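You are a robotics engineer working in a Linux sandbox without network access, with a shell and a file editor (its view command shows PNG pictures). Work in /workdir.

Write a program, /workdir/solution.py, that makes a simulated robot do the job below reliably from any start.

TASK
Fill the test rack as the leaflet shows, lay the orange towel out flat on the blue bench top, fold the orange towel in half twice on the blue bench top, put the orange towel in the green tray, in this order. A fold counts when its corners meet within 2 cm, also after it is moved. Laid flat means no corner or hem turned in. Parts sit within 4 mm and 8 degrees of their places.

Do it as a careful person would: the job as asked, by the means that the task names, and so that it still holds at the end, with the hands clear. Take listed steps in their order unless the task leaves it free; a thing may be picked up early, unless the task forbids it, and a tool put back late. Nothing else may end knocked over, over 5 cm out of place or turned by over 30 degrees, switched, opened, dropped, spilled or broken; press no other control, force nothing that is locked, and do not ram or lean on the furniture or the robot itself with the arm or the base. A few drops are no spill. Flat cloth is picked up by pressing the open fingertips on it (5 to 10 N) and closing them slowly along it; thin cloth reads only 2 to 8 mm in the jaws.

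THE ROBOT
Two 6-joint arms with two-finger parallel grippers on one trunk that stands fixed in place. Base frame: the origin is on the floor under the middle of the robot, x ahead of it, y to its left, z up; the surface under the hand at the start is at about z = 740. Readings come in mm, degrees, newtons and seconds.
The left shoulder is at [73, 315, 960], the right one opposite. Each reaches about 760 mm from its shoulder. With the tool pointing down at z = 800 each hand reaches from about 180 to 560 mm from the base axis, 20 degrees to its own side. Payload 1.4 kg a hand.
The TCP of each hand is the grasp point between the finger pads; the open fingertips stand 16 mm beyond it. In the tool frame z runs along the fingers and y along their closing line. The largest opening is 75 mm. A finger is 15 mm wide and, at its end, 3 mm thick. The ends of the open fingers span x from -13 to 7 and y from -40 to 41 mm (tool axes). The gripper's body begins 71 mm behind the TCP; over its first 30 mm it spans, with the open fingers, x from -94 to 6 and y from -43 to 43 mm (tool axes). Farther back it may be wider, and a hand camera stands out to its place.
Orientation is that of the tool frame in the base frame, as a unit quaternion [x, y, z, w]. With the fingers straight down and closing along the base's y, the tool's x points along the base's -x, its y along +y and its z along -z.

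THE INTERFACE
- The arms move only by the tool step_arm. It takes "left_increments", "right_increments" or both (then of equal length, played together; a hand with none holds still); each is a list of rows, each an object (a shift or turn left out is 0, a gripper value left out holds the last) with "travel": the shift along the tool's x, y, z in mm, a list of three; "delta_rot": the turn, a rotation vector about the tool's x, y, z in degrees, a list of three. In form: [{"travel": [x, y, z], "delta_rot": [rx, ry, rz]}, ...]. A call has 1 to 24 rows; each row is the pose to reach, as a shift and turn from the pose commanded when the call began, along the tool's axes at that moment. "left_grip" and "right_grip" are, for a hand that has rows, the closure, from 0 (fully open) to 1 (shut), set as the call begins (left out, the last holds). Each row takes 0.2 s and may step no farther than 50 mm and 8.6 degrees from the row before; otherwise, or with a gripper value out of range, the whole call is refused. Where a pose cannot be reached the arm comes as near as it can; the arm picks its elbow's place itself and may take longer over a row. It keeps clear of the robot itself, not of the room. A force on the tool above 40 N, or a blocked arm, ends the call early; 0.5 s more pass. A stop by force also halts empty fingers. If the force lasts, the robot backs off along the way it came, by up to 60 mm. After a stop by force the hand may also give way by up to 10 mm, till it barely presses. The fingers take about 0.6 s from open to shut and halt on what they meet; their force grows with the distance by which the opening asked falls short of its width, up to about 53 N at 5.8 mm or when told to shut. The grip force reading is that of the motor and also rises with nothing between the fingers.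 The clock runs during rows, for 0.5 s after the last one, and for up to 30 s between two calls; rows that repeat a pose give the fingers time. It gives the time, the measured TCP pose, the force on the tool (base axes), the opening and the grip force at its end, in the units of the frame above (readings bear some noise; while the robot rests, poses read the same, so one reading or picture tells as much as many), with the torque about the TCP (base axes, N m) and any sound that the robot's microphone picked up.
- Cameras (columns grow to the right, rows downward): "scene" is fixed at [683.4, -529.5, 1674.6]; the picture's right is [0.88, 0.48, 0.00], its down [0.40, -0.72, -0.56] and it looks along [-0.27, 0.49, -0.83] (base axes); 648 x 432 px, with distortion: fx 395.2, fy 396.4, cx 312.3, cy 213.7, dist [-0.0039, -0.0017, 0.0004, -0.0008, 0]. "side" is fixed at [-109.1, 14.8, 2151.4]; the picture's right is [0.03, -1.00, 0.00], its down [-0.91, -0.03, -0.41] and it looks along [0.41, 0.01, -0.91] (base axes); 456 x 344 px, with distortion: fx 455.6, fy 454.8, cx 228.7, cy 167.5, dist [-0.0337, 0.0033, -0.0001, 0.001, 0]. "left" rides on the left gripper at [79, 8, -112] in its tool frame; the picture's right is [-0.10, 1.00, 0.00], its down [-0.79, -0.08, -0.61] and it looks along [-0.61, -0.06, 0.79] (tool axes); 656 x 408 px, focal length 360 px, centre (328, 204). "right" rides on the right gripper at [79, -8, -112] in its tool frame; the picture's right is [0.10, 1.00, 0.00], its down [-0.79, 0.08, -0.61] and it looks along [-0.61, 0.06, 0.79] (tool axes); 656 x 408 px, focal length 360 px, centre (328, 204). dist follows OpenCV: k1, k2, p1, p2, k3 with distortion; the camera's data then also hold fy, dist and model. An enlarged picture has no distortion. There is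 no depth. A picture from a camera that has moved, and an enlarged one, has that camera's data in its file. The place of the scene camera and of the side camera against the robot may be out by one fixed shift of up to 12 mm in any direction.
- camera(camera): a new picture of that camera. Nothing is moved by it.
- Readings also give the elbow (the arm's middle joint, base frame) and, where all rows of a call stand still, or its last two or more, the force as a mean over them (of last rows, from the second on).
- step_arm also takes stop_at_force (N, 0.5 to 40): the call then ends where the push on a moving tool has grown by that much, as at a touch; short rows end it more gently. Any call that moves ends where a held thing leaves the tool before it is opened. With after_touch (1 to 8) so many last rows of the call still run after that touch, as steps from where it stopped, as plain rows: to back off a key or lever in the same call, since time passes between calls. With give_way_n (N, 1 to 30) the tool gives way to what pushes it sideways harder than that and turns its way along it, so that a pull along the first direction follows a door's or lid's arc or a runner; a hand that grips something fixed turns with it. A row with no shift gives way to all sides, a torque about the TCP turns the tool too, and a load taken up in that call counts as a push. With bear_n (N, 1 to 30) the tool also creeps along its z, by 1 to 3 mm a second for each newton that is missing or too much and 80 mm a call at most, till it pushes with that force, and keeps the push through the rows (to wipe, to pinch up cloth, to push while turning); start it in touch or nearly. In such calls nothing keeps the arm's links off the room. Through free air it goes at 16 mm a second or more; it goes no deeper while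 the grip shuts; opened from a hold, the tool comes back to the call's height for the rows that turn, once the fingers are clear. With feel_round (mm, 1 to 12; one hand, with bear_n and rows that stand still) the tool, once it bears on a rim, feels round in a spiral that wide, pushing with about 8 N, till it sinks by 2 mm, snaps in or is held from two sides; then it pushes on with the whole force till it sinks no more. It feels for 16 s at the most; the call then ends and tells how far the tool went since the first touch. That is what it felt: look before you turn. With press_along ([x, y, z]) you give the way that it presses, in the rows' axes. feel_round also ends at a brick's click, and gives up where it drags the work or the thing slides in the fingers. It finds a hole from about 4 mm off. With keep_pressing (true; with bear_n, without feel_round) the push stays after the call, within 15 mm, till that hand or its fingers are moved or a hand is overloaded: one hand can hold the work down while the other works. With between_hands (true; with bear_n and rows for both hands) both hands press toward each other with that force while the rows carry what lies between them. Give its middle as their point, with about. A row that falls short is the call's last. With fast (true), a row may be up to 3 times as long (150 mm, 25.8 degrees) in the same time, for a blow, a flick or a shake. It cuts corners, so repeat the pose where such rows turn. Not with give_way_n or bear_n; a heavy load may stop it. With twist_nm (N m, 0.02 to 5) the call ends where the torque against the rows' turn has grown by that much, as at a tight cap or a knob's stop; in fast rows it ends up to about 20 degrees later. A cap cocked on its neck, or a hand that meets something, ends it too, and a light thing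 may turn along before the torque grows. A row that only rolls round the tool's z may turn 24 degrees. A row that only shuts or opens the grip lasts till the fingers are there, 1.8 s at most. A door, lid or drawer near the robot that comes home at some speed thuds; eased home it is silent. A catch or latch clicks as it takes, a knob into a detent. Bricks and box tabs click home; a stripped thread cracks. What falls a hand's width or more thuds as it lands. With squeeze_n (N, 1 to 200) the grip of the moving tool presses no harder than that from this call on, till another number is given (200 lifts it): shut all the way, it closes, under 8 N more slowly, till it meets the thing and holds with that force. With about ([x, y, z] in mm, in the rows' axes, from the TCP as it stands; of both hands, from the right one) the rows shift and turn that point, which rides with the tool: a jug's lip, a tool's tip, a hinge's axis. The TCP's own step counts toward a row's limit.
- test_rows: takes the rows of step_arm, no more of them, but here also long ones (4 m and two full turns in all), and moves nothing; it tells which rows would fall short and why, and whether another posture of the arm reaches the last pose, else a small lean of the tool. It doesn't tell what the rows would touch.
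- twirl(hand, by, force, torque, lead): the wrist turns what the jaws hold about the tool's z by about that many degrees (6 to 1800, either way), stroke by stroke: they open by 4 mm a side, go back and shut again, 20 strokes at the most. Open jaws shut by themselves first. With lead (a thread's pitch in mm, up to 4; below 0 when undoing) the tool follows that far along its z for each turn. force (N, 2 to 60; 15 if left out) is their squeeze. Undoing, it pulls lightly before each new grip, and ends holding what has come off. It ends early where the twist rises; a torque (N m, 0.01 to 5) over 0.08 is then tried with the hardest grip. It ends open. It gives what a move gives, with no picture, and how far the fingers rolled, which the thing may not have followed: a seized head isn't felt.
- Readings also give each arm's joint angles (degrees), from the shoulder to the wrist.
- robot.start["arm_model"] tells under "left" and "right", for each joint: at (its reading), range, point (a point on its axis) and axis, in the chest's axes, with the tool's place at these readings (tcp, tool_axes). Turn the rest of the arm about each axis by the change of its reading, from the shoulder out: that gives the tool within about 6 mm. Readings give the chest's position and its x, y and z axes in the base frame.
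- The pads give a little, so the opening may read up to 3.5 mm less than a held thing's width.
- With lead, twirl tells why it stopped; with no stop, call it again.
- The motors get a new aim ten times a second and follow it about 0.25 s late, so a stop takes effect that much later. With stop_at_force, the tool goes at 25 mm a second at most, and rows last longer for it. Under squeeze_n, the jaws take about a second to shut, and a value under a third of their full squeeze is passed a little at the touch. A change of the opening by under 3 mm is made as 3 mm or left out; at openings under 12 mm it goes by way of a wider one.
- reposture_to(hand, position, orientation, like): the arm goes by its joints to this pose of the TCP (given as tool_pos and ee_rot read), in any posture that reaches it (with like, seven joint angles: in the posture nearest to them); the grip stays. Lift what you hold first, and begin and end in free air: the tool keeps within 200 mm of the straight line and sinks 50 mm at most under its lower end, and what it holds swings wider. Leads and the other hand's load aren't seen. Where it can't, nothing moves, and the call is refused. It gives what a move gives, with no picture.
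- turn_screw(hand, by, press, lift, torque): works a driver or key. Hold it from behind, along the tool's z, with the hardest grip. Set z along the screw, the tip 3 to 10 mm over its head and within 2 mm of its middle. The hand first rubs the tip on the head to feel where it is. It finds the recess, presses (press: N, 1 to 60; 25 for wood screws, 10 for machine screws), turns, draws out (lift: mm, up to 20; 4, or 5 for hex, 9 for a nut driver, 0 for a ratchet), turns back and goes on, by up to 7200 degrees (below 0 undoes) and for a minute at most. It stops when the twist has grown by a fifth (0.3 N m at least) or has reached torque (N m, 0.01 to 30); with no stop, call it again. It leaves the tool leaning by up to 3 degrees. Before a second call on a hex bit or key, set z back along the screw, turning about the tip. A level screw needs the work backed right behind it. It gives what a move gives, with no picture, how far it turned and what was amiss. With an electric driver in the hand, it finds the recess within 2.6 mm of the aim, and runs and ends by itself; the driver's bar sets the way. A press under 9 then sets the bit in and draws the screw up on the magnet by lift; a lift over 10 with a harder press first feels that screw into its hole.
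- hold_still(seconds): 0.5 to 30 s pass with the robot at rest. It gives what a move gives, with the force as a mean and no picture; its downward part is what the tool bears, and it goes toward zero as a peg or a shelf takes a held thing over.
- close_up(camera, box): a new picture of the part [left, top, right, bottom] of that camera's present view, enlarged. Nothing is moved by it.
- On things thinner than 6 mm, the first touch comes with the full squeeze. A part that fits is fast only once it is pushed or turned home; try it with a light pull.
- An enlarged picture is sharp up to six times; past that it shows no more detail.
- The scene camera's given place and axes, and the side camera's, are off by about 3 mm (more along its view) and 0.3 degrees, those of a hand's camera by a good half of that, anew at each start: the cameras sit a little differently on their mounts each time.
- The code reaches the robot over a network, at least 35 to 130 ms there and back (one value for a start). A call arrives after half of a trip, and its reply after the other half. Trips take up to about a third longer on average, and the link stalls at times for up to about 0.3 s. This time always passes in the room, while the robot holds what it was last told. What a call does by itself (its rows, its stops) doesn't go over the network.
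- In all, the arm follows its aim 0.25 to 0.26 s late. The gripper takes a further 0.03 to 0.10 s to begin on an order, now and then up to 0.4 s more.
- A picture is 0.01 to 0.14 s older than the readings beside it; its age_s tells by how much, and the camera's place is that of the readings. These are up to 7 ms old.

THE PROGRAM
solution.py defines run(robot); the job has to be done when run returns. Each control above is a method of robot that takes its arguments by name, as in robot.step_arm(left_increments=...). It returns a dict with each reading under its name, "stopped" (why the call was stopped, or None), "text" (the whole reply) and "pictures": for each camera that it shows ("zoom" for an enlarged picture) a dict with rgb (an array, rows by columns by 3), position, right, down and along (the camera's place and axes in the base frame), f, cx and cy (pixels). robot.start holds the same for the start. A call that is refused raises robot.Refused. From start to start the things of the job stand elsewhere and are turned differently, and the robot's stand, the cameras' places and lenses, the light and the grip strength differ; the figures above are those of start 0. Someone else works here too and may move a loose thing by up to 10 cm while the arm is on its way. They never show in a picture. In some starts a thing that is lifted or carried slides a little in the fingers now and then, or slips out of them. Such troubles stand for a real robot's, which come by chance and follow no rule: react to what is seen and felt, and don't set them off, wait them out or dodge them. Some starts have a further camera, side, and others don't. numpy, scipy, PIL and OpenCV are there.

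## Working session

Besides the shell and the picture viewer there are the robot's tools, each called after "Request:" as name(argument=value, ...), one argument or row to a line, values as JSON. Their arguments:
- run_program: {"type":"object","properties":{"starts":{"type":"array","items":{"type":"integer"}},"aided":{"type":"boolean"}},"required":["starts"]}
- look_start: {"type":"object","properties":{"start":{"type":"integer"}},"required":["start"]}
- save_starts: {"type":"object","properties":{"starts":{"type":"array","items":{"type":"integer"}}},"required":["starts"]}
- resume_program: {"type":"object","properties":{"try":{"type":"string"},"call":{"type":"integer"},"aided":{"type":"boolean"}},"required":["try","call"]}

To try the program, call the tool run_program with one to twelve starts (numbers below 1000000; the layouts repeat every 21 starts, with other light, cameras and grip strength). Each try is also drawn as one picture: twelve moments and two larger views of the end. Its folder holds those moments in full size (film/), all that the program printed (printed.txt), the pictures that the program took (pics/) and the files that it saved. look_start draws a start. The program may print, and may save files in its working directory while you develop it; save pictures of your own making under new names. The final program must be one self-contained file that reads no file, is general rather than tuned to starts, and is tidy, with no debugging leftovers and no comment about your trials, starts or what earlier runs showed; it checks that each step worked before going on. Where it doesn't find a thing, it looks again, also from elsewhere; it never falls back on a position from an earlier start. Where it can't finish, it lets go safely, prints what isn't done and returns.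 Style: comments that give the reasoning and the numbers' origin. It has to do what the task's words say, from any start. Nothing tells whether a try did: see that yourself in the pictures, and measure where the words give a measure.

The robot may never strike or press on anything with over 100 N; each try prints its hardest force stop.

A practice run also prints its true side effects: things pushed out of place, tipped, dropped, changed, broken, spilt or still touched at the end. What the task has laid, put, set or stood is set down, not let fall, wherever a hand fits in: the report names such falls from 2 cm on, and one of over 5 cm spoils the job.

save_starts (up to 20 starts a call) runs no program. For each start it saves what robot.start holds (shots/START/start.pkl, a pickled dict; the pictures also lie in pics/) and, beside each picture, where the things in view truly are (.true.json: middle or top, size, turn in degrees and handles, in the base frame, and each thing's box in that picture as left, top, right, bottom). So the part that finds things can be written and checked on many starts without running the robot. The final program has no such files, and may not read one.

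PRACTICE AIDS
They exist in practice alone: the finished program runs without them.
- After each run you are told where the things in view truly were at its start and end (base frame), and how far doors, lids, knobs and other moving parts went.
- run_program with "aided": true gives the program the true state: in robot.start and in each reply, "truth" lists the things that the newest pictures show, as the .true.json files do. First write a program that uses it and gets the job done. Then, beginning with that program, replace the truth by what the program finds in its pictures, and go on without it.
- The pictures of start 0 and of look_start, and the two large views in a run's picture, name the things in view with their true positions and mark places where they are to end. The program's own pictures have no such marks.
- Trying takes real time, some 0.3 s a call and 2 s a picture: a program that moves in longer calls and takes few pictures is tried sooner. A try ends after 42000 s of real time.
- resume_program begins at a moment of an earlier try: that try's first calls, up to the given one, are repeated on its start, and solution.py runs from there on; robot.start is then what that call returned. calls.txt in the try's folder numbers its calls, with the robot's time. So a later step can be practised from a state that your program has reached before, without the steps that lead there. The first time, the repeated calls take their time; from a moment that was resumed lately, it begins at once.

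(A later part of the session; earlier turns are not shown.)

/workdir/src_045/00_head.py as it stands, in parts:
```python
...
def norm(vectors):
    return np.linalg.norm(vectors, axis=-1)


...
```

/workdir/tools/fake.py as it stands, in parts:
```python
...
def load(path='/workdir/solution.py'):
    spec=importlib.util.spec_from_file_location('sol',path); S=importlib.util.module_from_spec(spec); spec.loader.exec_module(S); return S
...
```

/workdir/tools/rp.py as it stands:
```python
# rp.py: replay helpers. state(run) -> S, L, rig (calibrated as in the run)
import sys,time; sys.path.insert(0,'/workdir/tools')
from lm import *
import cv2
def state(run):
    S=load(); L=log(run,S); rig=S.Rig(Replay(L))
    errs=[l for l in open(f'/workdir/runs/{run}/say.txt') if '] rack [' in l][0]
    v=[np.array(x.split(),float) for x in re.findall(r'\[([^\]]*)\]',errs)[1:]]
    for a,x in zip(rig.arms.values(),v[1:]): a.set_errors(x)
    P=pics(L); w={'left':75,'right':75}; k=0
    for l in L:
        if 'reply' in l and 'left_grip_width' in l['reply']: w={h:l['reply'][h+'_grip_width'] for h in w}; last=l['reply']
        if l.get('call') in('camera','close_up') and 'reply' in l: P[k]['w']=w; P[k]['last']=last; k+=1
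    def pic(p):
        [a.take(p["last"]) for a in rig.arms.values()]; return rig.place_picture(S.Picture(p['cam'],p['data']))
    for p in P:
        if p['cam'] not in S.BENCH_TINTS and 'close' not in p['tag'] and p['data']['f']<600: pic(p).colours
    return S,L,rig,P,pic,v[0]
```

```bash
cd /workdir; cat src/85_fold.py
```

```text
# ------------------------------------------------------------------ folding

def steady_poses(bench, hand, *stations):
    """Poses for a pinch and for the stations after it, each a spot and the way the hand is
    turned.  All have the same least lean that reaches them: a change would twist the towel."""
    arm = bench.rig.arms[hand]
    for lean in range(0, 45, 2):
        poses = [touching(spot, turned @ tool_axes(0, lean)) for spot, turned in stations]
        needed = poses + [shifted(poses[0], -give(hand, poses[0], PRESS) * UP), look_from(poses[0])]
        if all(arm.reaches(pose, 1.5) for pose in needed):
            return poses
    raise Trouble(f"the {hand} hand can't reach the towel where it lies")


def check_unmoved(shift):
    if norm(shift) > 25:
        raise Trouble("the towel is not where it was seen")


def hem_spot(outline, first, second):
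    """The spot 22 mm inside the middle of a short hem, which may be bowed, and the turn
    that faces the towel.  The hem's corners are near two points, given clockwise.
    The far half will be the lower layer, which has the longer way round as it is laid."""
    first, second = outline.tip(first)[0], outline.tip(second)[0]
    along, middle = unit(second - first), (first + second) / 2 + [3, 0]
    inward = along[::-1] * [1, -1]
    hem = outline.border[norm(outline.border - middle) < 60]
    if not len(hem):
        raise Trouble("the towel's hem is not straight")
    hem = hem[abs((hem - middle) @ along).argmin()]
    say("hem", first, second, "bow", round((hem - middle) @ inward), "true", np.int32(tw()["own_corners"]).tolist())  # DEV
    return flat(middle + ((hem - middle) @ inward + 22) * inward, BENCH_Z + LAYER), rot_z(heading(inward))


def fold_lengthwise(bench, place, outline):
    """Lift the flat towel by the middles of its short hems and lay it down with the fold
    ahead.  Its own weight brings the corners together.  The strip is laid far enough to
    the left for the left hand to reach its right end."""
    spots, poses, ends = {}, {}, {}
    for hand, corners in zip(SIDE, outline.corners().reshape(2, 2, 2)):
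        view = look_at_spot(bench, hand, *steady_poses(bench, hand, hem_spot(outline, *corners)))
        spot, facing = hem_spot(view, *corners)
        check_unmoved(spot - hem_spot(outline, *corners)[0])
        spots[hand] = spot, rot_z(14) @ facing
    gap = norm(spots["left"][0] - spots["right"][0]) + 4
    for hand, side in SIDE.items():
        end = flat([place[0] + 20, max(place[1], 95) + side * gap / 2], BENCH_Z + 20)
        poses[hand], ends[hand] = steady_poses(bench, hand, spots[hand], (end, rot_z(-90 * side)))
    if len(pinch(bench, poses, 56)) < 2:
        raise Trouble("the hands do not catch the towel's hems")
    hang(bench, ends, X, 135, 190, step=20)
    draw_out(bench, ends, X, 135, 190)
    let_go(bench, list(SIDE), 56)
    return look_over(bench, 2)


def arch(start, end, parts):
    """Stations of the left hand on a half ellipse, 120 mm high.  That is lower than the
    half strip is long, so the other half is never lifted."""
    return [{"left": shifted(blend(start, end, (1 - np.cos(angle)) / 2), 120 * np.sin(angle) * UP)}
            for angle in np.pi * parts]


def fold_across(bench, place, outline):
    """Turn the strip's right end over onto its left end, like a page.

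    The hand stays upright, so the end arrives rolled back under the fingers.  It is set
    down short, where the new fold still stands in a loop, and drawn on until that is taut.
    Brushed open, the corners then lie 83 mm beyond the fingers (measured in pictures)."""
    rig = bench.rig
    ends = flat(outline.corners()[[0, 3]], BENCH_Z + 2 * LAYER)
    facing = rot_z(heading(ends[0] - ends[1]) - 90)
    across, along, _ = facing.T
    for corner, side in zip(ends, (1, -1)):
        view = look_at_spot(bench, "left", *steady_poses(bench, "left", (corner + 10 * (across - side * along), facing)), 3)
        check_unmoved(view.tip(corner[:2])[0] - corner[:2])
        say("corner", corner[:2], view.tip(corner[:2])[0], "true", np.int32(tw()["own_corners"]).tolist())  # DEV
        corner[:2] = view.tip(corner[:2])[0]
    lying, turning = ends

    def short_of(corner, short, height, inset=70):
        """A spot over the strip, on its middle line unless another inset is given."""
        return flat(corner + inset * across - short * along, BENCH_Z + height)

    # The pleat in the jaws draws the strip along by about 25 mm.
    start, end, _ = steady_poses(bench, "left", (short_of(turning, -39, 2 * LAYER), facing),
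                                 (short_of(lying, 141, 44), facing), (short_of(lying, 60, 30), facing))
    if not pinch(bench, {"left": start}, 56, 9) or rig.arms["left"].width < THICK - 1:
        raise Trouble("the left hand does not catch both layers")
    carry(bench, *arch(start, end, np.linspace(0.05, 0.6, 11)), step=30, free=False)
    # Turned a little, the camera sees where the lying end has got to.  If its
    # corner is out of the picture, the tip that shows is a point of the same hem.
    top = rig.arms["left"].goal
    carry(bench, {"left": touching(fingertips_of(top), rot_z(20) @ top[1])}, free=False)
    drawn = (flat(Outline(bench, 3).add(rig.look("left"), in_the_open=True).tip(lying[:2])[0]) - lying) @ facing
    note("top")  # DEV
    lying = lying + facing @ np.clip(drawn, [-12, -40, 0], [-2, -5, 0])
    say("lying", drawn[:2], lying[:2], "true", np.int32(tw()["own_corners"]).tolist())  # DEV

    def over(short, height, inset=73):
        return {"left": touching(short_of(lying, short, height, inset), end[1])}

    carry(bench, *arch(start, over(116, 44)["left"], np.linspace(0.6, 1, 9)), step=30, free=False)
    carry(bench, over(95, 38), over(83, 35), step=15, free=False)
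    check_pinch(rig, ["left"])
    rig.grip(["left"], MAX_OPENING, 2, squeeze_n=200)
    carry(bench, over(83, 80), free=False)
    snap("hook")  # DEV
    # The four layers are 24 mm high, the rolled end 40 to 48 mm.  A corner may need a stroke of its own.
    for inset in (73, 33):
        carry(bench, over(161, 80, inset), free=False, left_grip=1)
        carry(bench, over(158, 22, inset), over(60, 24, inset), over(30, 80, inset), step=15, free=False)
        say("brushed", *stack())  # DEV
    DEV["lying"] = lying  # DEV
    return look_over(bench, 4)


# Opening and tilt of the right hand as one finger pins the packet, 21 mm up, while the
# other slides along the bench and under the fold; last, the jaws shut on the four layers.
SCOOP = (60, 20), (48, 26), (38, 34), (29, 46), (8, 46)
# The fingertips' way in the tray's frame, and the hand's tilt: in line early, so that the packet
# trails straight; over the rim; on until its tail has dropped in; and down with the fold.
INTO_TRAY = (295, 34, 0), (215, 38, 0), (150, 80, 0), (80, 80, 0), (0, 56, 0), (-82, 36, 0), (-72, 28, 46)


def move_packet(bench, place, outline):
    """Take the packet by its second fold and draw it over the rim into the tray.

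    A plain pinch would draw the layers over one another, and so would letting them hang.
    So the hand scoops, and then stands upright: the lowest layer, outermost in the bend,
    is then the only taut one, and the others ride on it."""
    if not see_tray(bench):
        raise Trouble("the tray is not to be seen")
    rig, tray, box = bench.rig, bench.tray[0], outline.rectangle()[0]

    def stations(view):
        local = placed(inverse(box), flat(view.border))
        pin = placed(box, [0, local[abs(local[:, 0]) < 12, 1].min(initial=0) + 38, 21])
        turns = [box[1] @ rot_x(tilt) for _, tilt in SCOOP]
        return [(pin - opening / 2 * turned[:, 1], turned) for (opening, _), turned in zip(SCOOP, turns)]

    seen = stations(look_at_spot(bench, "right", *steady_poses(bench, "right", stations(outline)[0]), 2))
    check_unmoved((seen[0][0] - stations(outline)[0][0]) / 2)     # from afar, the high fold seems farther out
    say("pin", stations(outline)[0][0], seen[0][0], "in tray frame", placed(inverse(tray), seen[-1][0]))  # DEV
    way = [(placed(tray, [0, y, z]), tray[1] @ rot_x(tilt)) for y, z, tilt in INTO_TRAY]
    poses = steady_poses(bench, "right", *seen, way[-1])
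    scoop, upright = poses[:len(SCOOP)], way[-1][1].T @ poses[-1][1]
    press(bench, {"right": scoop[0]}, 4, right_grip=1 - SCOOP[0][0] / MAX_OPENING)
    # The sliding finger would jam if it still bore on the bench when it lies flatter.
    sunk = rig.arms["right"].goal[0] - scoop[0][0]
    for pose, (opening, _), part in zip(scoop[1:], SCOOP[1:], (0.9, 0.7, 0.4)):
        carry(bench, {"right": shifted(pose, part * sunk)}, free=False, right_grip=1 - opening / MAX_OPENING)
        say("tips", [np.int32(placed(rig.arms["right"].pose, FINGER_END + [0, s * opening / 2, 0]) - flat(seen[-1][0])).tolist() for s in (-1, 1)], rig.arms["right"].force)  # DEV
    snap("scooped")  # DEV
    carry(bench, {"right": scoop[-1]}, free=False, right_grip=1, squeeze_n=45)
    rig.grip(["right"], 0, 3)
    snap("shut")  # DEV
    check_pinch(rig, ["right"])
    DEV["mid"] = tray[0] + [0, 100, 60]  # DEV
    way = [(flat(seen[-1][0], BENCH_Z + 34) + 6 * box[1][:, 1], box[1])] + way
    way = [{"right": touching(spot, turned @ upright)} for spot, turned in way]
    carry(bench, way[0], step=25, free=False)
    say("upright", np.int32(np.degrees(np.arcsin(rig.arms["right"].goal[1][:2, 2]))), np.int32(np.degrees(np.arcsin(way[0]["right"][1][:2, 2]))))  # DEV
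    carry(bench, *way[1:3], step=25, free=False)
    snap("drawn")  # DEV
    carry(bench, *way[3:5], step=25, free=False)
    snap("rim")  # DEV
    carry(bench, *way[5:], step=25, free=False)
    snap("laid")  # DEV
    let_go(bench, ["right"], 45)
    see_tray(bench)
    return look_over(bench, 6)


def has_shape(outline, sides, slack):
    """Whether the towel fills a rectangle with about these sides that lies across the robot's front."""
    box, seen = outline.rectangle()
    return ((abs(seen - sides) < slack).all() and abs(heading(box[1][:, 0])) < 25
            and outline.share * TOWEL.prod() > 0.84 * seen.prod())


def is_strip(bench, outline):
    """The fold is round and the strip comes to lie bowed, which makes it wider than half the towel."""
    return has_shape(outline, [157, 406], [17, 17])


def is_packet(bench, outline):
    return has_shape(outline, [154, 210], [20, 18]) and bench.tray_distance(flat(outline.cells)).min() > 20


def is_in_tray(bench, outline):
    inside = abs(placed(inverse(bench.tray[0]), flat(outline.border))[:, :2]) < TRAY_HALF
    return has_shape(outline, [154, 210], [22, 20]) and inside.all()
```

```bash
cd /workdir; cat src/70_cloth.py
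```

```text
# ---------------------------------------------------------- seeing the towel

TOWEL = np.array([275.0, 395.0])    # its sides and its thickness, measured in pictures
LAYER = 5.0
FINE = 2.0
PLAN = grid((120, 960), (-640, 860), FINE)


def fine_cell_of(points):
    index = np.rint((points - PLAN[0, 0]) / FINE).astype(int)
    return tuple(np.clip(index, 0, np.array(PLAN.shape[:2]) - 1).T)


def rectangle_round(cells):
    """The pose of the smallest rectangle round some cells, with y along the
    longer side and pointing left, and the rectangle's sides."""
    middle, sides, yaw = cv2.minAreaRect(np.float32(cells))
    yaw = wrap(yaw + (90 if sides[0] > sides[1] else 0), 180)
    return (flat(middle), rot_z(yaw)), np.sort(sides) + FINE / 2


def box_corners(pose, sides):
    """Near left, far left, far right and near right."""
    return placed(pose, flat(sides / 2 * [(-1, 1), (1, 1), (1, -1), (-1, -1)], 0))[:, :2]


class Outline:
    """The towel as seen from above: what a picture shows orange and none
    shows bare, on a map at half the height of so many layers."""

    def __init__(self, bench, layers=1):
        self.z = BENCH_Z + layers * LAYER / 2
        self.orange, self.bare, self.lines = np.zeros((3,) + PLAN.shape[:2], bool)
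        self.on_top = ndimage.binary_erosion(bench.top)[cell_of(PLAN)]
        self.cells = self.border = np.zeros((0, 2))
        self.sure = np.zeros(0, bool)   # which points of the border have bare ground beside them

    def add(self, picture, in_the_open=False):
        """Take in a picture.  `in_the_open` says that nothing stands between
        its camera and the towel, so that shadows count as bare too."""
        note("outline")  # DEV
        points = flat(PLAN, self.z)
        pixels, seen = picture.project(points), picture.sees(points)
        orange = seen & (sample(picture.colours["orange"], pixels) > 0.5)
        self.orange |= orange
        # A hem that lies on the cloth is 8 to 15 % darker than its surroundings, the weave 3 % at most.
        light = cv2.GaussianBlur(np.log(sample(picture.smooth[..., 0], pixels) + 4), (0, 0), 0.8)
        darker = cv2.morphologyEx(light, cv2.MORPH_BLACKHAT, cv2.getStructuringElement(cv2.MORPH_ELLIPSE, (9, 9)))
        self.lines |= (darker > 0.06) & ndimage.binary_erosion(ndimage.binary_closing(orange, iterations=2), iterations=3)
        bare = ~orange if in_the_open else sample(picture.colours["bench"] + picture.colours["green"], pixels) > 0.5
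        self.bare |= seen & bare
        mask = ndimage.binary_closing(self.orange & ~self.bare & self.on_top, iterations=2)
        mask = ndimage.binary_fill_holes(largest_patch(ndimage.binary_opening(mask)))
        if mask.sum() > 100:
            border = max(cv2.findContours(np.uint8(mask), cv2.RETR_EXTERNAL, cv2.CHAIN_APPROX_NONE)[0], key=len)
            border = tuple(border[:, 0, ::-1].T)
            self.cells, self.border = PLAN[mask], PLAN[border]
            disc = np.float32(norm(grid((-30, 31), (-30, 31), FINE)) <= 30)
            self.covered = cv2.filter2D(np.float32(mask), -1, disc / disc.sum())[border]
            self.sure = ndimage.binary_dilation((self.bare | ~self.on_top) & ~mask, iterations=6)[border]
        return self

    @property
    def share(self):
        """The share of the flat towel's area that it covers."""
        return len(self.cells) * FINE ** 2 / TOWEL.prod()

    def tips(self):
        """The points at which the outline comes to a tip, the sharpest first.
        At a true corner a quarter of the ground within 30 mm is covered."""
        covered = np.where(self.sure, self.covered, 1)
        return [self.border[k] for k in np.argsort(covered) if covered[k] < 0.4
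                and k == np.where(norm(self.border - self.border[k]) < 25, covered, 1).argmin()]

    def tip(self, near):
        """The tip nearest a point, and the direction of its bisector into the towel."""
        tip = min(self.tips(), key=lambda tip: norm(tip - near), default=None)
        if tip is None or norm(tip - near) > 110:
            raise Trouble("the towel's corner is not where it was")
        inward = unit(self.cells[norm(self.cells - tip) < 45].mean(0) - tip)
        close = self.border[norm(self.border - tip) < 10]
        return close[close @ inward < (close @ inward).min() + FINE].mean(0), inward

    def hem_share(self, start, end, slack):
        """On what share of the way from one point to another a hem shows.  It
        may be bowed, and pass the second point by `slack`."""
        edges = self.lines.copy()
        edges[fine_cell_of(self.border)] = True
        edges = ndimage.binary_dilation(edges, iterations=2)
        along, across = np.linspace(0.08, 0.8, 50)[:, None], unit(end - start)[::-1] * [1, -1]
        return max(edges[fine_cell_of(start + along * (end - start + miss * across)
                                      + 4 * along * (1 - along) * bow * across)].mean()
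                   for miss in np.arange(-slack, slack + 1, 5) for bow in range(-24, 25, 4))

    def rectangle(self):
        return rectangle_round(self.border)

    def corners(self):
        """Its near left, far left, far right and near right tip."""
        return np.array([self.tip(corner)[0] for corner in box_corners(*self.rectangle())])


def see_towel(bench, hands, layers=1):
    """The towel's outline, from the fixed cameras and from as many views of
    these hands as it takes to have seen all of it from near, with bare ground
    all round it, except where the other hand holds it."""
    rig, outline, close = bench.rig, Outline(bench, layers), np.zeros(PLAN.shape[:2], bool)
    for camera in rig.fixed:
        outline.add(rig.look(camera))
    used = {hand: np.zeros(len(viewpoints(hand)[0])) for hand in hands}
    searched = flat(CELLS[::12, ::12][bench.top[::12, ::12]])
    for _ in range(5):
        if len(outline.border):
            wanted = ~outline.sure | ~close[fine_cell_of(outline.border)]
            for hand in set(SIDE) - set(hands):
                wanted &= norm(outline.border - rig.arms[hand].goal[0][:2]) > 150
            if wanted.mean() < 0.08:
                break
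            points, weights = flat(outline.border[::8]), np.where(wanted[::8], 1, 0.1)
        else:
            points, weights = searched, np.ones(len(searched))
        scores = {hand: bench.views(hand, points, 560, 45) @ weights / (1 + used[hand]) / (
            1 + norm(viewpoints(hand)[0] - rig.arms[hand].goal[0]) / 2000) for hand in hands}
        for hand in sorted(hands, key=lambda hand: -scores[hand].max()):
            if OTHER[hand] in hands:
                bench.park(OTHER[hand])
            best = bench.go_to_view(hand, scores[hand])
            if best is not None:
                used[hand] += norm(viewpoints(hand)[0] - viewpoints(hand)[0][best]) < 100
                picture = rig.look(hand)
                outline.add(picture)
                close |= picture.sees(flat(PLAN))
                break
    if not len(outline.border):
        raise Trouble("the towel is not to be seen")
    bench.towel[:] = False
    bench.towel[cell_of(outline.cells)] = True
    return outline


def look_over(bench, layers=1):
    """The outline of the towel that lies free; both hands end parked."""
    outline = see_towel(bench, list(SIDE), layers)
    for hand in SIDE:
        bench.park(hand)
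    return outline


def find_tray(picture):
    """The tray's pose, or None if the picture does not show enough of it.  Its ground plan is green
    at the height of its rim and at that of its floor; the towel may part it into pieces."""
    def plan(z, *colours):
        points = flat(PLAN, z)
        return picture.sees(points) & (sample(sum(picture.colours[c] for c in colours), picture.project(points)) > 0.5)

    covered = plan(TRAY_TOP - 1, "green", "orange") & plan(BENCH_Z + 1, "green", "orange")
    pieces = ndimage.label(ndimage.binary_dilation(covered, iterations=7))[0] * (covered & plan(TRAY_TOP - 1, "green"))
    if pieces.any():
        pose, sides = rectangle_round(PLAN[pieces == np.bincount(pieces[pieces > 0]).argmax()])
        say("tray", pose[0], heading(pose[1][:, 0]), sides)  # DEV
        if (abs(sides + 5 - 2 * TRAY_HALF) < 10).all():     # its rounded edges take 5 mm
            return pose
    return None


def see_tray(bench):
    """Measure where the tray stands; it is looked for where it was, then all over the right
    half.  The green bottle must not be taken for a part of it.  Says whether it was found."""
    bench.park("left")
    around = box_corners(bench.tray[0], 2 * TRAY_HALF + 50)
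    for points in (around, CELLS[::12, ::12][(bench.top & (CELLS[..., 1] < 100))[::12, ::12]]):
        for picture in bench.scan("right", flat(np.repeat(points, 3, axis=0)), 700, 40, 3):
            note("tray")  # DEV
            pose = find_tray(bench.without_items(picture, bench.rack, 1.5))
            if pose is not None:
                bench.tray = pose, TRAY_HALF, 10
                return True
    return False


# -------------------------------------------------------- handling the towel

PRESS = 7.5         # the middle of the brief's 5 to 10 N
FINGER_END = np.array([2.0, 0, 16])


def touching(spot, axes):
    """The pose at which the fingertips are at a spot."""
    return spot - axes @ FINGER_END, axes


def fingertips_of(pose):
    return placed(pose, FINGER_END)


def give(hand, pose, force):
    """How far the soft arm must be sent past a contact to press with a force.
    It yields 1 mm for each newton at 325 mm from its shoulder."""
    return force * max(norm(pose[0][:2] - shoulder(hand)[:2]) / 325, 0.9) ** 2


def yaw_of(pose):
    return heading(np.cross(pose[1][:, 1], UP))


def leaning(bench, hand, pose):
    """The pose, leaned along the arm (or, failing that, also turned in line with it)
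    by as little as brings it within reach and keeps the hand's body off the leaflet."""
    spot = fingertips_of(pose)
    out, gap = unit(flat(spot - shoulder(hand), 0)), min(12, bench.leaflet_distance(spot) - 15)
    for turned in np.linspace(0, wrap(heading(out) - yaw_of(pose)), 21):
        for lean in sorted(range(-30, 91, 2), key=abs):
            leaned = touching(spot, turn(lean * np.cross(out, UP)) @ rot_z(turned) @ pose[1])
            if (bench.rig.arms[hand].reaches(leaned, 1)
                    and bench.leaflet_distance(placed(leaned, hand_points(0))).min() > gap):
                return leaned
    raise Trouble(f"the {hand} hand can't reach {spot.round()}")


def carry(bench, *stations, step=40.0, **options):
    """Take one hand, or both in step, through stations: poses by hand."""
    last = {hand: bench.rig.arms[hand].goal for hand in stations[0]}
    paths = {hand: [pose] for hand, pose in last.items()}
    for station in stations:
        count = max(len(line(last[hand], station[hand], step)) for hand in last)
        for hand, path in paths.items():
            path += [leaning(bench, hand, blend(last[hand], station[hand], (k + 1) / count)) for k in range(count)]
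        last = station
    bench.rig.play({hand: eased(path)[1:] for hand, path in paths.items()}, **options)


def plan_touch(bench, hand, spot, yaw, opening, drag=0):
    """The pose with both fingertips on a spot, from which they can be moved on by `drag`,
    whose yaw is nearest the one wanted and which leans least; None if there is none."""
    arm = bench.rig.arms[hand]
    choices = itertools.product(yaw + np.arange(-180, 180, 10), (0, 8, 16, 24, 32, 40, -10))
    out = heading(spot - shoulder(hand))
    for turned, lean in sorted(choices, key=lambda c: abs(wrap(c[0] - yaw)) + abs(c[1])
                               + 0.05 * abs(wrap(c[0] - out))):
        pose = touching(spot, tool_axes(turned, lean))
        touches = pose, shifted(pose, drag)
        needed = [shifted(touch, -give(hand, touch, PRESS) * UP) for touch in touches] + [look_from(pose)]
        if (all(arm.reaches(end, 2) for end in needed) and bench.room(hand, look_from(pose)) > 5
                and all(bench.room(hand, touch, opening) > 5 for touch in touches)):
            return pose
    return None


def look_from(pose):
    """From here the camera sees 50 mm all round the spot, past the open fingers."""
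    return shifted(pose, -100 * pose[1][:, 2])


def look_at_spot(bench, hand, pose, layers=1):
    """The towel's outline as a hand sees it from just before it touches.  What
    is left of the hand's errors is then the same in the look and the touch."""
    bench.travel(hand, look_from(pose), MAX_OPENING)
    return Outline(bench, layers).add(bench.rig.look(hand), in_the_open=True)


def press(bench, poses, force, **options):
    """Bring the fingertips down on their spots.  Where they meet something
    much sooner or later than expected, the aim is set right."""
    rig, depths = bench.rig, {hand: give(hand, pose, force) for hand, pose in poses.items()}
    carry(bench, {hand: shifted(pose, 20 * UP) for hand, pose in poses.items()},
          {hand: shifted(pose, -depths[hand] * UP) for hand, pose in poses.items()}, step=15, free=False, **options)
    for _ in range(2):
        past = {hand: rig.arms[hand].pose[0][2] - rig.arms[hand].goal[0][2] for hand in poses}
        errors = {hand: past[hand] - np.clip(past[hand], depths[hand], 1.4 * depths[hand]) for hand in poses}
        say("  press", [(hand, round(float(past[hand]), 1), round(depths[hand]), rig.arms[hand].force) for hand in poses])  # DEV
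        if all(abs(errors[hand]) < 0.25 * depths[hand] for hand in poses):
            break
        carry(bench, {hand: shifted(rig.arms[hand].goal, errors[hand] * UP) for hand in poses}, free=False)


def pinch(bench, poses, opening, force=PRESS):
    """Press the fingertips on the towel and close them; returns the hands that caught it."""
    rig = bench.rig
    press(bench, poses, force, **{f"{hand}_grip": 1 - opening / MAX_OPENING for hand in poses})
    rig.grip(poses, 0, 6, squeeze_n=45)
    say("  closed", [(hand, rig.arms[hand].width, rig.reply[hand + "_gripper_force"]) for hand in poses])  # DEV
    missed = [hand for hand in poses if not holds_cloth(rig.arms[hand])]
    if missed:
        rig.grip(missed, opening)
    for _ in range(2):
        with contextlib.suppress(Trouble):      # the robot stops if the cloth slips out
            carry(bench, {hand: shifted(pose, 15 * UP) for hand, pose in poses.items()}, step=15, free=False)
            break
    return [hand for hand in poses if hand not in missed and holds_cloth(rig.arms[hand])]


def holds_cloth(arm):
    return 1.7 < arm.width < 30     # the brief: cloth reads 2 mm or more


def check_pinch(rig, hands):
    for hand in hands:
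        if not holds_cloth(rig.arms[hand]):
            raise Trouble(f"the {hand} hand does not hold the towel")


def pinch_corner(bench, hand, outline, near, turned=0, tries=((34, 56), (42, 56), (42, 72))):
    """Pinch the towel's corner that lies near a point, trying pairs of inset and opening.  Closing
    across the bisector folds the tip into the jaws, so that no flap hangs beside them."""
    arm = bench.rig.arms[hand]
    for inset, opening in tries:
        for looks in range(4):
            near, inward = outline.tip(near)
            pose = plan_touch(bench, hand, flat(near + inset * inward, BENCH_Z + LAYER), heading(inward) + turned, opening)
            if pose is None:
                raise Trouble(f"the {hand} hand can't get at the towel's corner")
            if looks and norm(look_from(pose)[0] - arm.goal[0]) < 40 and norm(turn_of(pose[1] @ arm.goal[1].T)) < 45:
                break
            outline = look_at_spot(bench, hand, pose)
        note("pinch", hand=hand, tip=near, inward=inward, pose=pose, opening=opening)  # DEV
        own = norm(np.array(tw()["own_corners"])[:, :2] - near)  # DEV
        caught = pinch(bench, {hand: pose}, opening)
        say("pinch", hand, "corner", own.argmin(), round(own.min()), "inset", inset, "open", opening, "in", round(heading(inward)), "yaw", round(yaw_of(pose)), "lean", round(np.degrees(np.arccos(min(1, -pose[1][2, 2])))), "w", arm.width, bool(caught))  # DEV
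        if caught:
            return
    raise Trouble(f"the {hand} hand does not catch the towel's corner")


def tighten(bench, longest):
    """Move the hands apart until the cloth between them holds them back;
    returns the gap between their fingertips."""
    arms = bench.rig.arms
    while True:
        sent, gap = (np.subtract(*(fingertips_of(getattr(arm, name)) for arm in arms.values())) for name in ("goal", "pose"))
        say("  tighten", round(norm(sent)), round(norm(gap)))  # DEV
        if norm(sent) - norm(gap) > 14 or norm(gap) > longest:
            return norm(gap)
        carry(bench, {hand: shifted(arm.goal, 12 * SIDE[hand] * unit(sent)) for hand, arm in arms.items()}, free=False)
        check_pinch(bench.rig, SIDE)


def behind(pose, way, back, height):
    """The pose moved back against the way, with its fingertips at a height."""
    return touching(flat(fingertips_of(pose) - back * way, BENCH_Z + height), pose[1])


def hang(bench, ends, way, length, run, step=40.0):
    """Lift the towel, which reaches `length` below the hands, clear of the
    bench, at the place from where it will be drawn along `way` to the `ends`."""
    start = {hand: behind(pose, way, run, length + 30) for hand, pose in ends.items()}
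    risen = {hand: blend(bench.rig.arms[hand].goal, pose, 0.3) for hand, pose in start.items()}
    carry(bench, {hand: behind(pose, way, 0, length) for hand, pose in risen.items()}, start, step=step, free=False)
    check_pinch(bench.rig, ends)


def draw_out(bench, ends, way, length, run):
    """Lower the hanging towel and draw it along `way`, so that it trails behind
    the hands.  They sink slowly at first: slack would let the hem turn under."""
    def station(pose, part):
        low = fingertips_of(pose)[2] - BENCH_Z
        return behind(pose, way, (run - 30) * (1 - part), length - (length - low) * part * (0.35 + 0.65 * part))

    snap("hang")  # DEV
    parts = np.linspace(0, 1, int(np.hypot(run, length) / 22))
    carry(bench, *({hand: station(pose, part) for hand, pose in ends.items()} for part in parts), step=30, free=False)
    check_pinch(bench.rig, ends)
    snap("laid")  # DEV


def let_go(bench, hands, opening=MAX_OPENING):
    """Open the jaws and draw the fingers back along themselves."""
    rig = bench.rig
    rig.grip(hands, opening, 2, squeeze_n=200)
    back = {hand: shifted(rig.arms[hand].goal, -45 * rig.arms[hand].goal[1][:, 2]) for hand in hands}
    carry(bench, back, {hand: shifted(pose, 50 * UP) for hand, pose in back.items()}, step=25, free=False)


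def put_down(bench, place):
    """After trouble: lay down what the hands still hold, about the work place,
    and park them.  Returns the spots at which they were."""
    rig = bench.rig
    for hand, arm in rig.arms.items():
        if arm.astray:
            with contextlib.suppress(Trouble):
                rig.jump(hand, shifted(arm.pose, 10 * UP))
    ends = {}
    for hand, arm in rig.arms.items():
        spot = fingertips_of(arm.goal)
        if holds_cloth(arm) and spot[2] > BENCH_Z + 60:
            ends[hand] = held_at(np.clip(spot, place - [60, 170, 0], place + [80, 250, 0]), 30, yaw_of(arm.goal))
    if ends:
        with contextlib.suppress(Trouble):
            carry(bench, {hand: (at_height(pose[0], rig.arms[hand].goal[0][2]), pose[1]) for hand, pose in ends.items()},
                  ends, step=30, free=False)
    spots = [fingertips_of(arm.goal) for arm in rig.arms.values()]
    for hand, arm in rig.arms.items():
        with contextlib.suppress(Trouble):
            rig.grip([hand], MAX_OPENING, 2, squeeze_n=200)
            carry(bench, {hand: (at_height(arm.goal[0], max(arm.goal[0][2], BENCH_Z + 130)), arm.goal[1])}, free=False)
    for hand in SIDE:
        with contextlib.suppress(Trouble):
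            bench.travel(hand, PARKED[hand])
    return spots
```

```bash
cd /workdir; cat tools/n1.py; cat exp/t6.py; cat exp/q1.py; cat exp/dev.py
```

```text
from rp import *
import glob,pickle
out=[]
for d in sorted(glob.glob('/workdir/runs/04[15]_start*')):
    run=d.split('/')[-1]
    if 'RECT fold2' not in open(d+'/say.txt').read(): continue
    S,L,rig,P,pic,r=state(run)
    rects=re.findall(r'snap fold2 (\[\[.*\]\]).*\n.*RECT fold2 \[(.*?)\] (-?\d+) \[(.*?)\]',open(d+'/say.txt').read())
    for p,q in zip([p for p in P if p['tag']=='peek-fold2'],rects):
        c=np.array(eval(q[0]),float); c=c[np.argsort(c[:,2])]; box=(S.flat(np.array(q[1].split(),float)),S.rot_z(float(q[2]))); sides=np.array(q[3].split(),float)
        corner=(S.flat(S.box_corners(box,sides)[0]),box[1]); k=pic(p)
        G=S.placed(corner,S.flat(S.grid((-20,70),(-70,20),0.5),20)); px=k.project(G)
        rgb=np.dstack([S.sample(np.float32(k.rgb[...,i]),px) for i in range(3)]); o=S.sample(k.colours['orange'],px)
        out.append(dict(run=run[-3:],rgb=rgb,o=o,c=S.placed(S.inverse(corner),c),cam=S.placed(S.inverse(corner),k.pose[0] if hasattr(k,'pose') else k.position)))
pickle.dump(out,open('/tmp/peeks.pkl','wb'))
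ims=[]
for q in out:
    im=cv2.resize(np.uint8(np.clip(q['rgb'][...,::-1],0,255)),None,fx=1.7,fy=1.7,interpolation=cv2.INTER_CUBIC)
    for c,col in zip(q['c'],((255,0,0),(0,255,0),(255,255,255),(0,0,255))):
        cam=q['cam']; p=cam+(c-cam)*(cam[2]-20)/(cam[2]-c[2]); cv2.circle(im,(int((p[1]+70)*3.4),int((p[0]+20)*3.4)),2,col,-1)
    ims.append(im)
mont(ims,'/workdir/v/p.png',5,306,[q['run'] for q in out]); print([np.int32(q['cam']).tolist() for q in out])

import os, random
R = random.Random(os.urandom(4)); DEV.update(limit=6600)
def choose(done): return {}
def nose(bench, lying, facing, tag):
    p = bench.rig.look('left'); note('own-' + tag); G = placed((flat(lying), facing), flat(grid((50, 91), (-280, -150), 0.5), 15))
    o = sample(p.colours['orange'], p.project(G)) > 0.5; arm = bench.rig.arms['left']
    say('NOSE', tag, round(float(np.median(280 - 0.5 * o.argmax(1))), 1), 'tip', (fingertips_of(arm.pose) - flat(lying)) @ facing, arm.width, np.int32((corners() - flat(lying)) @ facing).tolist())
def corners(): return np.array(tw()['own_corners'])
def stack():
    "corners bottom to top, from their mean; distances"
    c = corners(); c = c[np.argsort(c[:, 2])]; d = norm(c[:, None, :2] - c[:, :2]); o = corners()[:, :2]
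    return 'stack', np.int32(c - [*c[:, :2].mean(0), 740]).tolist(), 'cyc', np.int32(norm(o - np.roll(o, -1, 0))), 'max', round(d.max())
def pairs():
    c = corners(); out = []
    for a, b in ((0, 3), (1, 2)):
        lo, hi = sorted((c[a], c[b]), key=lambda p: p[2]); out.append(np.int32(hi - lo).tolist())
    return 'top-bottom', out
def report(bench, o, tag):
    r, sides = o.rectangle(); note('look-' + tag); snap(tag); c = corners()
    say('RECT', tag, r[0][:2], round(heading(r[1][:, 0])), sides, 'area', round(o.share, 3), 'open', tw()['lies_open'], *(('true', np.int32(norm(c - np.roll(c, -1, 0)))) if tag == 'flat' else pairs() if tag == 'fold1' else stack()))
def peek(bench, hand, point, yaws, tag):
    for yaw in yaws:
        for lean in (0, 10, 20, 28):
            pose = shifted(touching(flat(point), tool_axes(yaw, lean)), 0); pose = shifted(pose, -70 * pose[1][:, 2] + 20 * UP)
            if bench.rig.arms[hand].reaches(pose, 2) and bench.room(hand, pose) > 10:
                bench.travel(hand, pose, 75); bench.rig.look(hand); note('peek-' + tag); bench.park(hand); return
def report_step(bench, o, done, place):
    tag = ['flat', 'fold1', 'fold2', 'tray'][done]
    DEV['done'] = (done + 1) % 4
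    if done: report(bench, o, tag)
    keep(tag, o=o, place=place, lying=DEV.get('lying'))
    if done == 2: peek(bench, 'left', box_corners(*o.rectangle())[0], [-45, -20], tag)
def late(): return time.time() - DEV['t0'] > DEV['limit'] + 2200 * (DEV.get('done', 0) > 0)
def in_time(bench): return not late()
job = main
def main(robot):
    bench = job(robot)
    while not late() and len(bench.racked) == len(STEPS):
        try: do_towel(bench, [])
        except Exception as t: say('TROUBLE', t if isinstance(t, Trouble) else traceback.format_exc()[-600:]); put_down(bench, work_place(bench))
DEV.update(limit=4200)
def late(): return time.time() - DEV['t0'] > DEV['limit'] + 1300 * (DEV.get('done', 0) > 0)
def job(robot):
    bench = quick(robot); DEV.update(bench=bench); keep('racked'); return bench


# ---- dev only
import pickle, time, traceback
np.set_printoptions(precision=1, suppress=True, linewidth=200)
LOG = []
class Logged:
    def __init__(s, robot):
        s.r = robot; s.start = robot.start; s.Refused = robot.Refused; s.t0 = time.time()
        LOG.append(dict(call='start', args={}, reply=dict(robot.start)))
    def __getattr__(s, name):
        def f(**k):
            try: r = getattr(s.r, name)(**k)
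            except s.r.Refused as e:
                LOG.append(dict(call=name, args=k, refused=str(e))); raise
            q = dict(r)
            if q.get('pictures'): q['pictures'] = {c: dict(p, rgb=cv2.imencode('.jpg', p['rgb'], [cv2.IMWRITE_JPEG_QUALITY, 96, cv2.IMWRITE_JPEG_SAMPLING_FACTOR, cv2.IMWRITE_JPEG_SAMPLING_FACTOR_444])[1].tobytes()) for c, p in q['pictures'].items()}
            LOG.append(dict(call=name, args=k, reply=q)); return r
        return f
def ncalls(): return sum(1 for l in LOG if 'reply' in l) - 1
def note(tag, **k):
    LOG.append(dict(note=tag, n=ncalls(), **k))
def say(*a):
    t = [l['reply']['time'] for l in LOG if 'reply' in l and 'time' in l['reply']][-1]
    with open('say.txt', 'a') as f: print(f'[{ncalls()} {t:.0f}s]', *a, file=f)
def truth(name):
    return [t for t in LOG[0]['reply']['truth'] if name in t['name']]
def run(robot):
    try: main(Logged(robot))
    except Exception:
        say(traceback.format_exc()[-900:]); print(traceback.format_exc().splitlines()[-1][:150])
    finally:
        pickle.dump(LOG, open('log.pkl', 'wb'))
DEV = {}
def snap(tag, cam=None):
    rig = DEV.get('rig')
    if rig is None: return
    for cam in ([cam] if cam else list(rig.fixed)[:DEV.get('cams', 1)]):
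        c = DEV.get('mid', np.array([450, 150, 800.]))
        rig.look(cam, c + np.array([(x, y, z) for x in (-220, 220) for y in (-280, 280) for z in (-60, 200 if tag == 'hang' else 0)])); note('snap-' + tag)
    t = tw()
    say('snap', tag, np.int32(t['own_corners']).tolist(), t['lies_open'], 'w', [a.width for a in rig.arms.values()], 'wall', int(time.time() - DEV['t0']))
def tw():
    for l in LOG[::-1]:
        for t in (l.get('reply') or {}).get('truth') or []:
            if t['name'] == 'orange towel': return t
def clear(bench):
    rig = bench.rig; h = 'left'
    items = {tuple(t['centre']): t for t in LOG[0]['reply']['truth'] if t['name'].startswith('sample') or 'bottle' in t['name']}
    b = truth('blue bench')[0]['top']; bench.park('right')
    for c, t in sorted(items.items(), key=lambda a: -a[0][1]):
        c = np.array(c); yaw = heading(c - shoulder(h))
        if 'vial' in t['name']: yaw = yaw + wrap(t['yaw'] - yaw, 90)
        if c[1] > b[1] + 500: continue
        try:
            if c[0] < 300: yaw += 90 if yaw < 0 else -90
            g = leaning(bench, h, (at_height(c, 780), tool_axes(yaw))); up = shifted(g, 100 * UP)
            bench.travel(h, up, 52); carry(bench, {h: g}, step=45); rig.grip([h], 0, 1)
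            d = np.array([max(b[0] - 420, 130), max(b[1] + 500, 600), 900.]) if b[0] > 540 else np.array([200, b[1] + 700, 900.])
            carry(bench, {h: up}, step=45); bench.travel(h, (d, tool_axes(70))); rig.grip([h], 50, 1)
        except Trouble as t:
            say('clear', c, t); rig.jump(h, PARKED[h]); rig.grip([h], 50, 1)
def quick(robot):
    bench = Bench(Rig(robot)); DEV.update(rig=bench.rig, t0=time.time())
    bench.get_ready(); say("rack", bench.rack[0], *[arm.errors for arm in bench.rig.arms.values()])
    bench.survey('left', lambda: True); bench.items = []; bench.place_leaflet()
    bench.racked = {hole: Item(kind, (flat(hole, -22), np.eye(3))) for kind, hole in STEPS}
    clear(bench); bench.park('left')
    return bench

class Saver(pickle.Pickler):
    def persistent_id(s, o): return o.__name__ if isinstance(o, type) and globals().get(o.__name__) is o else None
class Loader(pickle.Unpickler):
    def persistent_load(s, n): return globals()[n]
def keep(tag, **k):
    "checkpoint for resume_program"
    b = DEV['bench']; r = b.rig.robot; b.rig.robot = None
    try:
        with open(f'cp{ncalls() + DEV.get("base", 0)}.pkl', 'wb') as f: Saver(f).dump(dict(bench=b, tints=BENCH_TINTS, tag=tag, **k))
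        say('CHECKPOINT', tag)
    except Exception as e: say('no checkpoint', e)
    b.rig.robot = r
def restore(robot, path):
    c = Loader(open(path, 'rb')).load(); b = c['bench']; b.rig.robot = robot; BENCH_TINTS.update(c['tints'])
    DEV.update(rig=b.rig, t0=time.time(), bench=b, cp=c); return b
```

```bash
cd /workdir; cat > tools/n2.py <<'E'
import pickle,numpy as np,cv2
from scipy import ndimage
D=pickle.load(open('/tmp/peeks.pkl','rb'))
ims=[]
for q in D:
    L=cv2.GaussianBlur(np.log(q['rgb'][...,0]+4).astype(np.float32),(0,0),1.5)
    gx=cv2.Sobel(L,cv2.CV_32F,0,1)/8; gy=cv2.Sobel(L,cv2.CV_32F,1,0)/8
    a=cv2.resize(np.uint8(np.clip((L-np.median(L[q['o']>.5]))*300+160,0,255)),None,fx=1.7,fy=1.7,interpolation=cv2.INTER_CUBIC)
    im=cv2.cvtColor(a,cv2.COLOR_GRAY2BGR)
    for c,col in zip(q['c'],((255,0,0),(0,255,0),(0,255,255),(0,0,255))):
        cam=q['cam']; p=cam+(c-cam)*(cam[2]-20)/(cam[2]-c[2]); cv2.circle(im,(int((p[1]+70)*3.4),int((p[0]+20)*3.4)),3,col,-1)
    d=np.linalg.norm(q['c'][:,None,:2]-q['c'][:,:2],axis=-1)
    cv2.putText(im,f"{q['run']} {d.max():.0f}",(5,20),0,0.6,(0,0,255),2)
    ims.append(im); print(q['run'],np.int32(q['c']).tolist(),round(d.max()),np.int32(q['cam']))
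cv2.imwrite('/workdir/v/p.png',np.vstack([np.hstack(ims[i:i+5]) for i in range(0,20,5)]))
E
cd tools; python n2.py
```

```text
138 [[13, -24, 3], [11, -6, 9], [3, -19, 9], [21, -17, 23]] 18 [-48  60 217]
139 [[31, -14, 3], [25, -11, 8], [2, -3, 9], [7, -20, 23]] 31 [-39  68 219]
140 [[24, -23, 3], [8, -17, 7], [4, -2, 9], [30, -124, 26]] 125 [-48  61 220]
141 [[24, -31, 3], [7, -10, 6], [12, -30, 8], [9, -24, 19]] 27 [-49  59 217]
142 [[23, -29, 3], [9, -24, 6], [3, -9, 13], [9, -15, 21]] 28 [-50  60 218]
143 [[10, -34, 3], [10, 0, 3], [-2, -29, 10], [30, -130, 25]] 132 [-47  58 214]
145 [[4, -19, 3], [19, -23, 3], [9, -5, 14], [20, -14, 20]] 20 [-54  58 218]
147 [[21, -23, 3], [6, -20, 5], [8, -2, 8], [24, -14, 19]] 25 [-51  60 221]
148 [[15, -42, 3], [49, -1, 3], [0, -42, 12], [56, -12, 22]] 65 [-59  47 219]
149 [[20, -19, 3], [11, -15, 8], [4, -3, 11], [12, -17, 21]] 22 [-45  60 216]
150 [[23, -13, 3], [12, -12, 9], [18, -7, 13], [25, -21, 24]] 16 [-46  58 213]
151 [[25, -7, 3], [15, 0, 8], [5, -3, 13], [10, -24, 20]] 24 [-50  54 219]
152 [[18, -10, 3], [6, -6, 9], [10, -7, 15], [16, -23, 26]] 20 [-49  57 217]
153 [[10, -28, 3], [7, -8, 6], [5, -8, 13], [35, -8, 24]] 32 [-55  49 216]
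155 [[14, -17, 3], [2, -12, 10], [10, -11, 18], [15, -28, 23]] 20 [-55  51 218]
156 [[60, -4, 3], [5, -15, 3], [5, -19, 9], [14, -41, 15]] 59 [-53  55 218]
157 [[26, -11, 3], [14, -13, 8], [4, -7, 12], [9, -15, 19]] 22 [-49  60 217]
158 [[20, -21, 3], [7, -18, 9], [7, -3, 12], [12, -18, 25]] 22 [-46  57 217]
160 [[18, -7, 3], [9, -5, 9], [11, -4, 15], [18, -23, 21]] 20 [-46  61 218]
160 [[20, -6, 3], [10, -4, 9], [8, -11, 14], [18, -27, 25]] 24 [-45  64 217]
```

View /workdir/v/p.png

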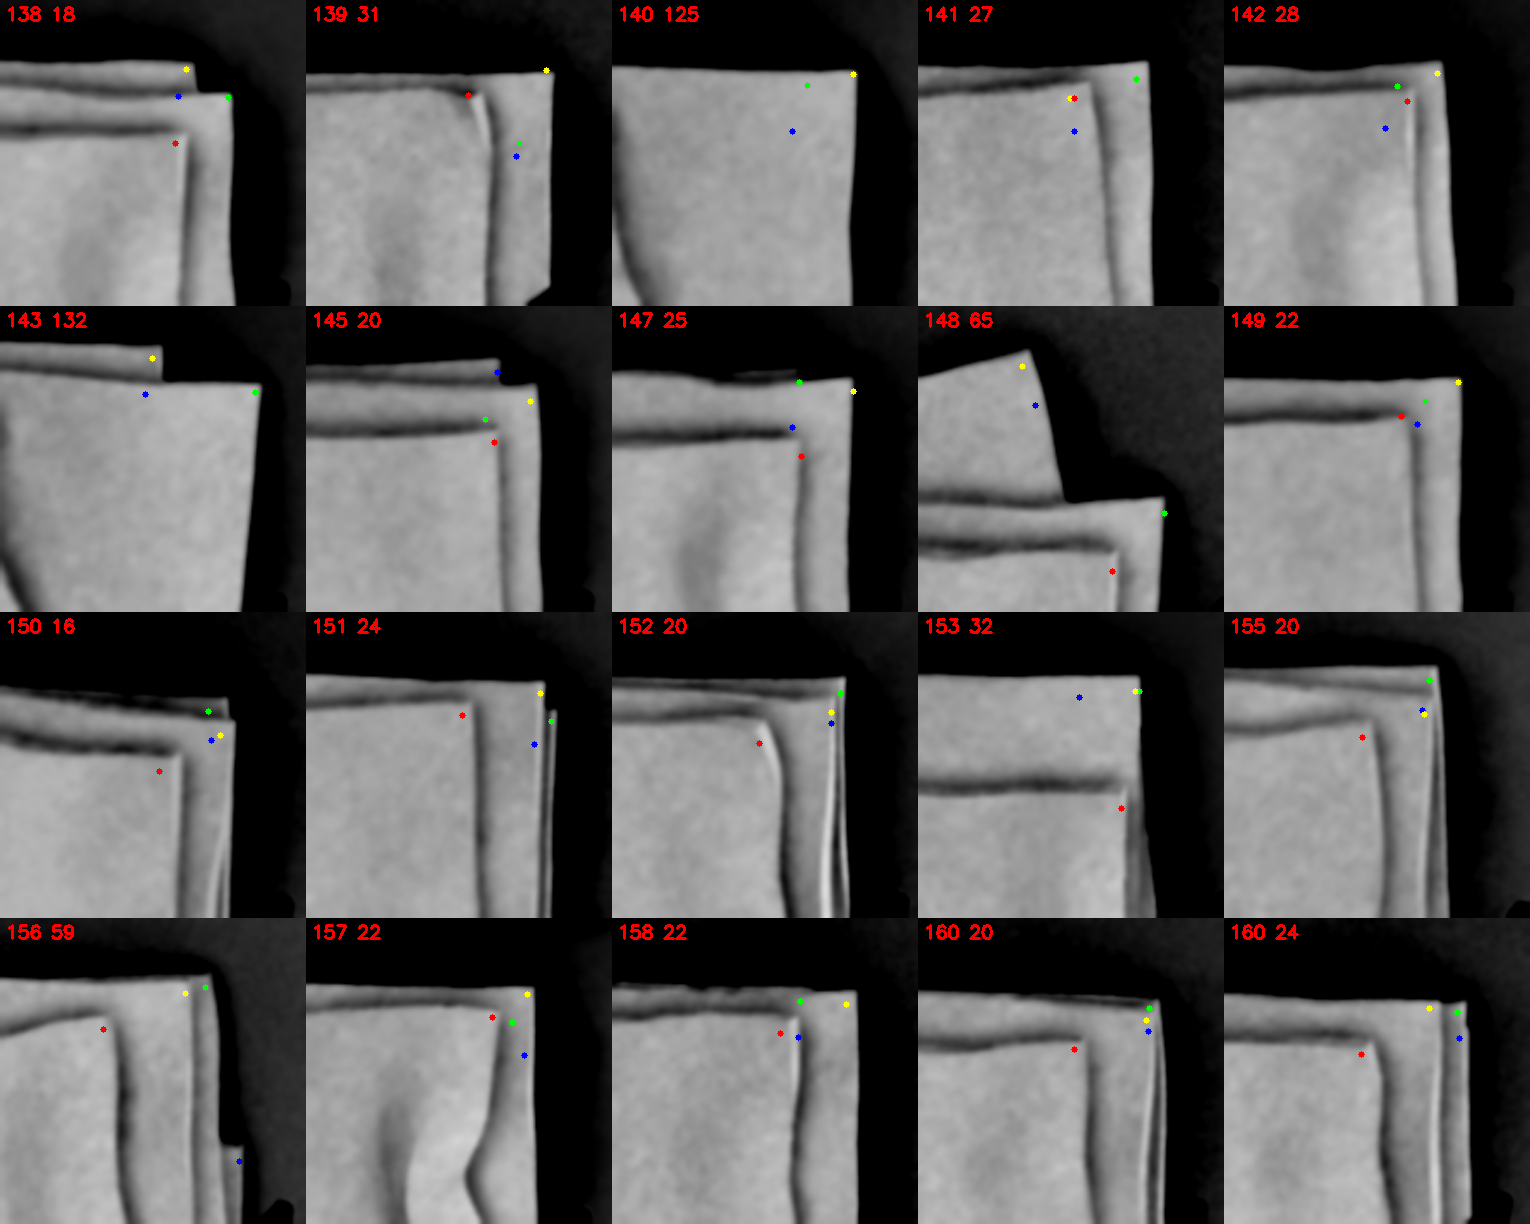

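```bash
cd /workdir; cat > tools/n3.py <<'E'
import pickle,numpy as np,cv2
from scipy import ndimage
D=pickle.load(open('/tmp/peeks.pkl','rb'))
X,Y=np.meshgrid(np.arange(-20,70,.5),np.arange(-70,20,.5),indexing='ij'); G=np.dstack([X,Y])[::2,::2]
ims=[]
for q in D:
    L=cv2.GaussianBlur(np.log(q['rgb'][::2,::2,0]+4).astype(np.float32),(0,0),0.8); o=q['o'][::2,::2]>.5
    dark=cv2.morphologyEx(L,cv2.MORPH_BLACKHAT,cv2.getStructuringElement(cv2.MORPH_ELLIPSE,(11,11)))>0.05
    free=ndimage.distance_transform_edt(o&~dark)>3
    lab=ndimage.label(free)[0]; inner=lab[-15:,:15]; top=lab==np.bincount(inner[inner>0]).argmax()
    P=G[top]; c=P[(P@[-1,1]).argmax()]+[-1,1]
    cam=q['cam']; un=lambda p,z: cam[:2]+(p-cam[:2])*(cam[2]-z)/(cam[2]-20)
    O=G[ndimage.binary_erosion(o,iterations=2,border_value=1)]; O=O[(O[:,0]<c[0]+5)&(O[:,1]>c[1]-5)]
    gap=np.linalg.norm(un(O,12)-un(c,22),axis=1).max()
    t=q['c']; d=np.linalg.norm(t[:,None,:2]-t[:,:2],axis=-1)
    print(q['run'],'top err',np.round(un(c,22)-t[3,:2]),'gap',round(gap),'true top',round(d[3].max()),'all',round(d.max()))
    im=np.uint8(np.dstack([o*80,top*200,dark*255])); ims.append(cv2.resize(im,None,fx=2,fy=2,interpolation=0))
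cv2.imwrite('/workdir/v/p.png',np.vstack([np.hstack(ims[i:i+5]) for i in range(0,20,5)]))
E
cd tools; python n3.py
```

```text
138 top err [ 0. -0.] gap 21 true top 18 all 18
139 top err [ 1. -8.] gap 27 true top 25 all 31
140 top err [27. 57.] gap 83 true top 125 all 125
141 top err [-3.  3.] gap 16 true top 17 all 27
142 top err [-0. -1.] gap 11 true top 20 all 28
143 top err [-27. 134.] gap 10 true top 132 all 132
145 top err [-1. -3.] gap 21 true top 17 all 20
147 top err [-3. -3.] gap 21 true top 20 all 25
148 top err [-2. -1.] gap 17 true top 65 all 65
149 top err [ 3. -2.] gap 17 true top 15 all 22
150 top err [-0.  2.] gap 19 true top 16 all 16
151 top err [-2.  1.] gap 22 true top 24 all 24
152 top err [-3. -4.] gap 23 true top 20 all 20
153 top err [-5.  3.] gap 29 true top 32 all 32
155 top err [-2. -1.] gap 21 true top 20 all 20
156 top err [-3.  2.] gap 29 true top 59 all 59
157 top err [-1. -1.] gap 11 true top 17 all 22
158 top err [-1.  0.] gap 16 true top 16 all 22
160 top err [0. 0.] gap 21 true top 20 all 20
160 top err [1. 0.] gap 25 true top 24 all 24
```

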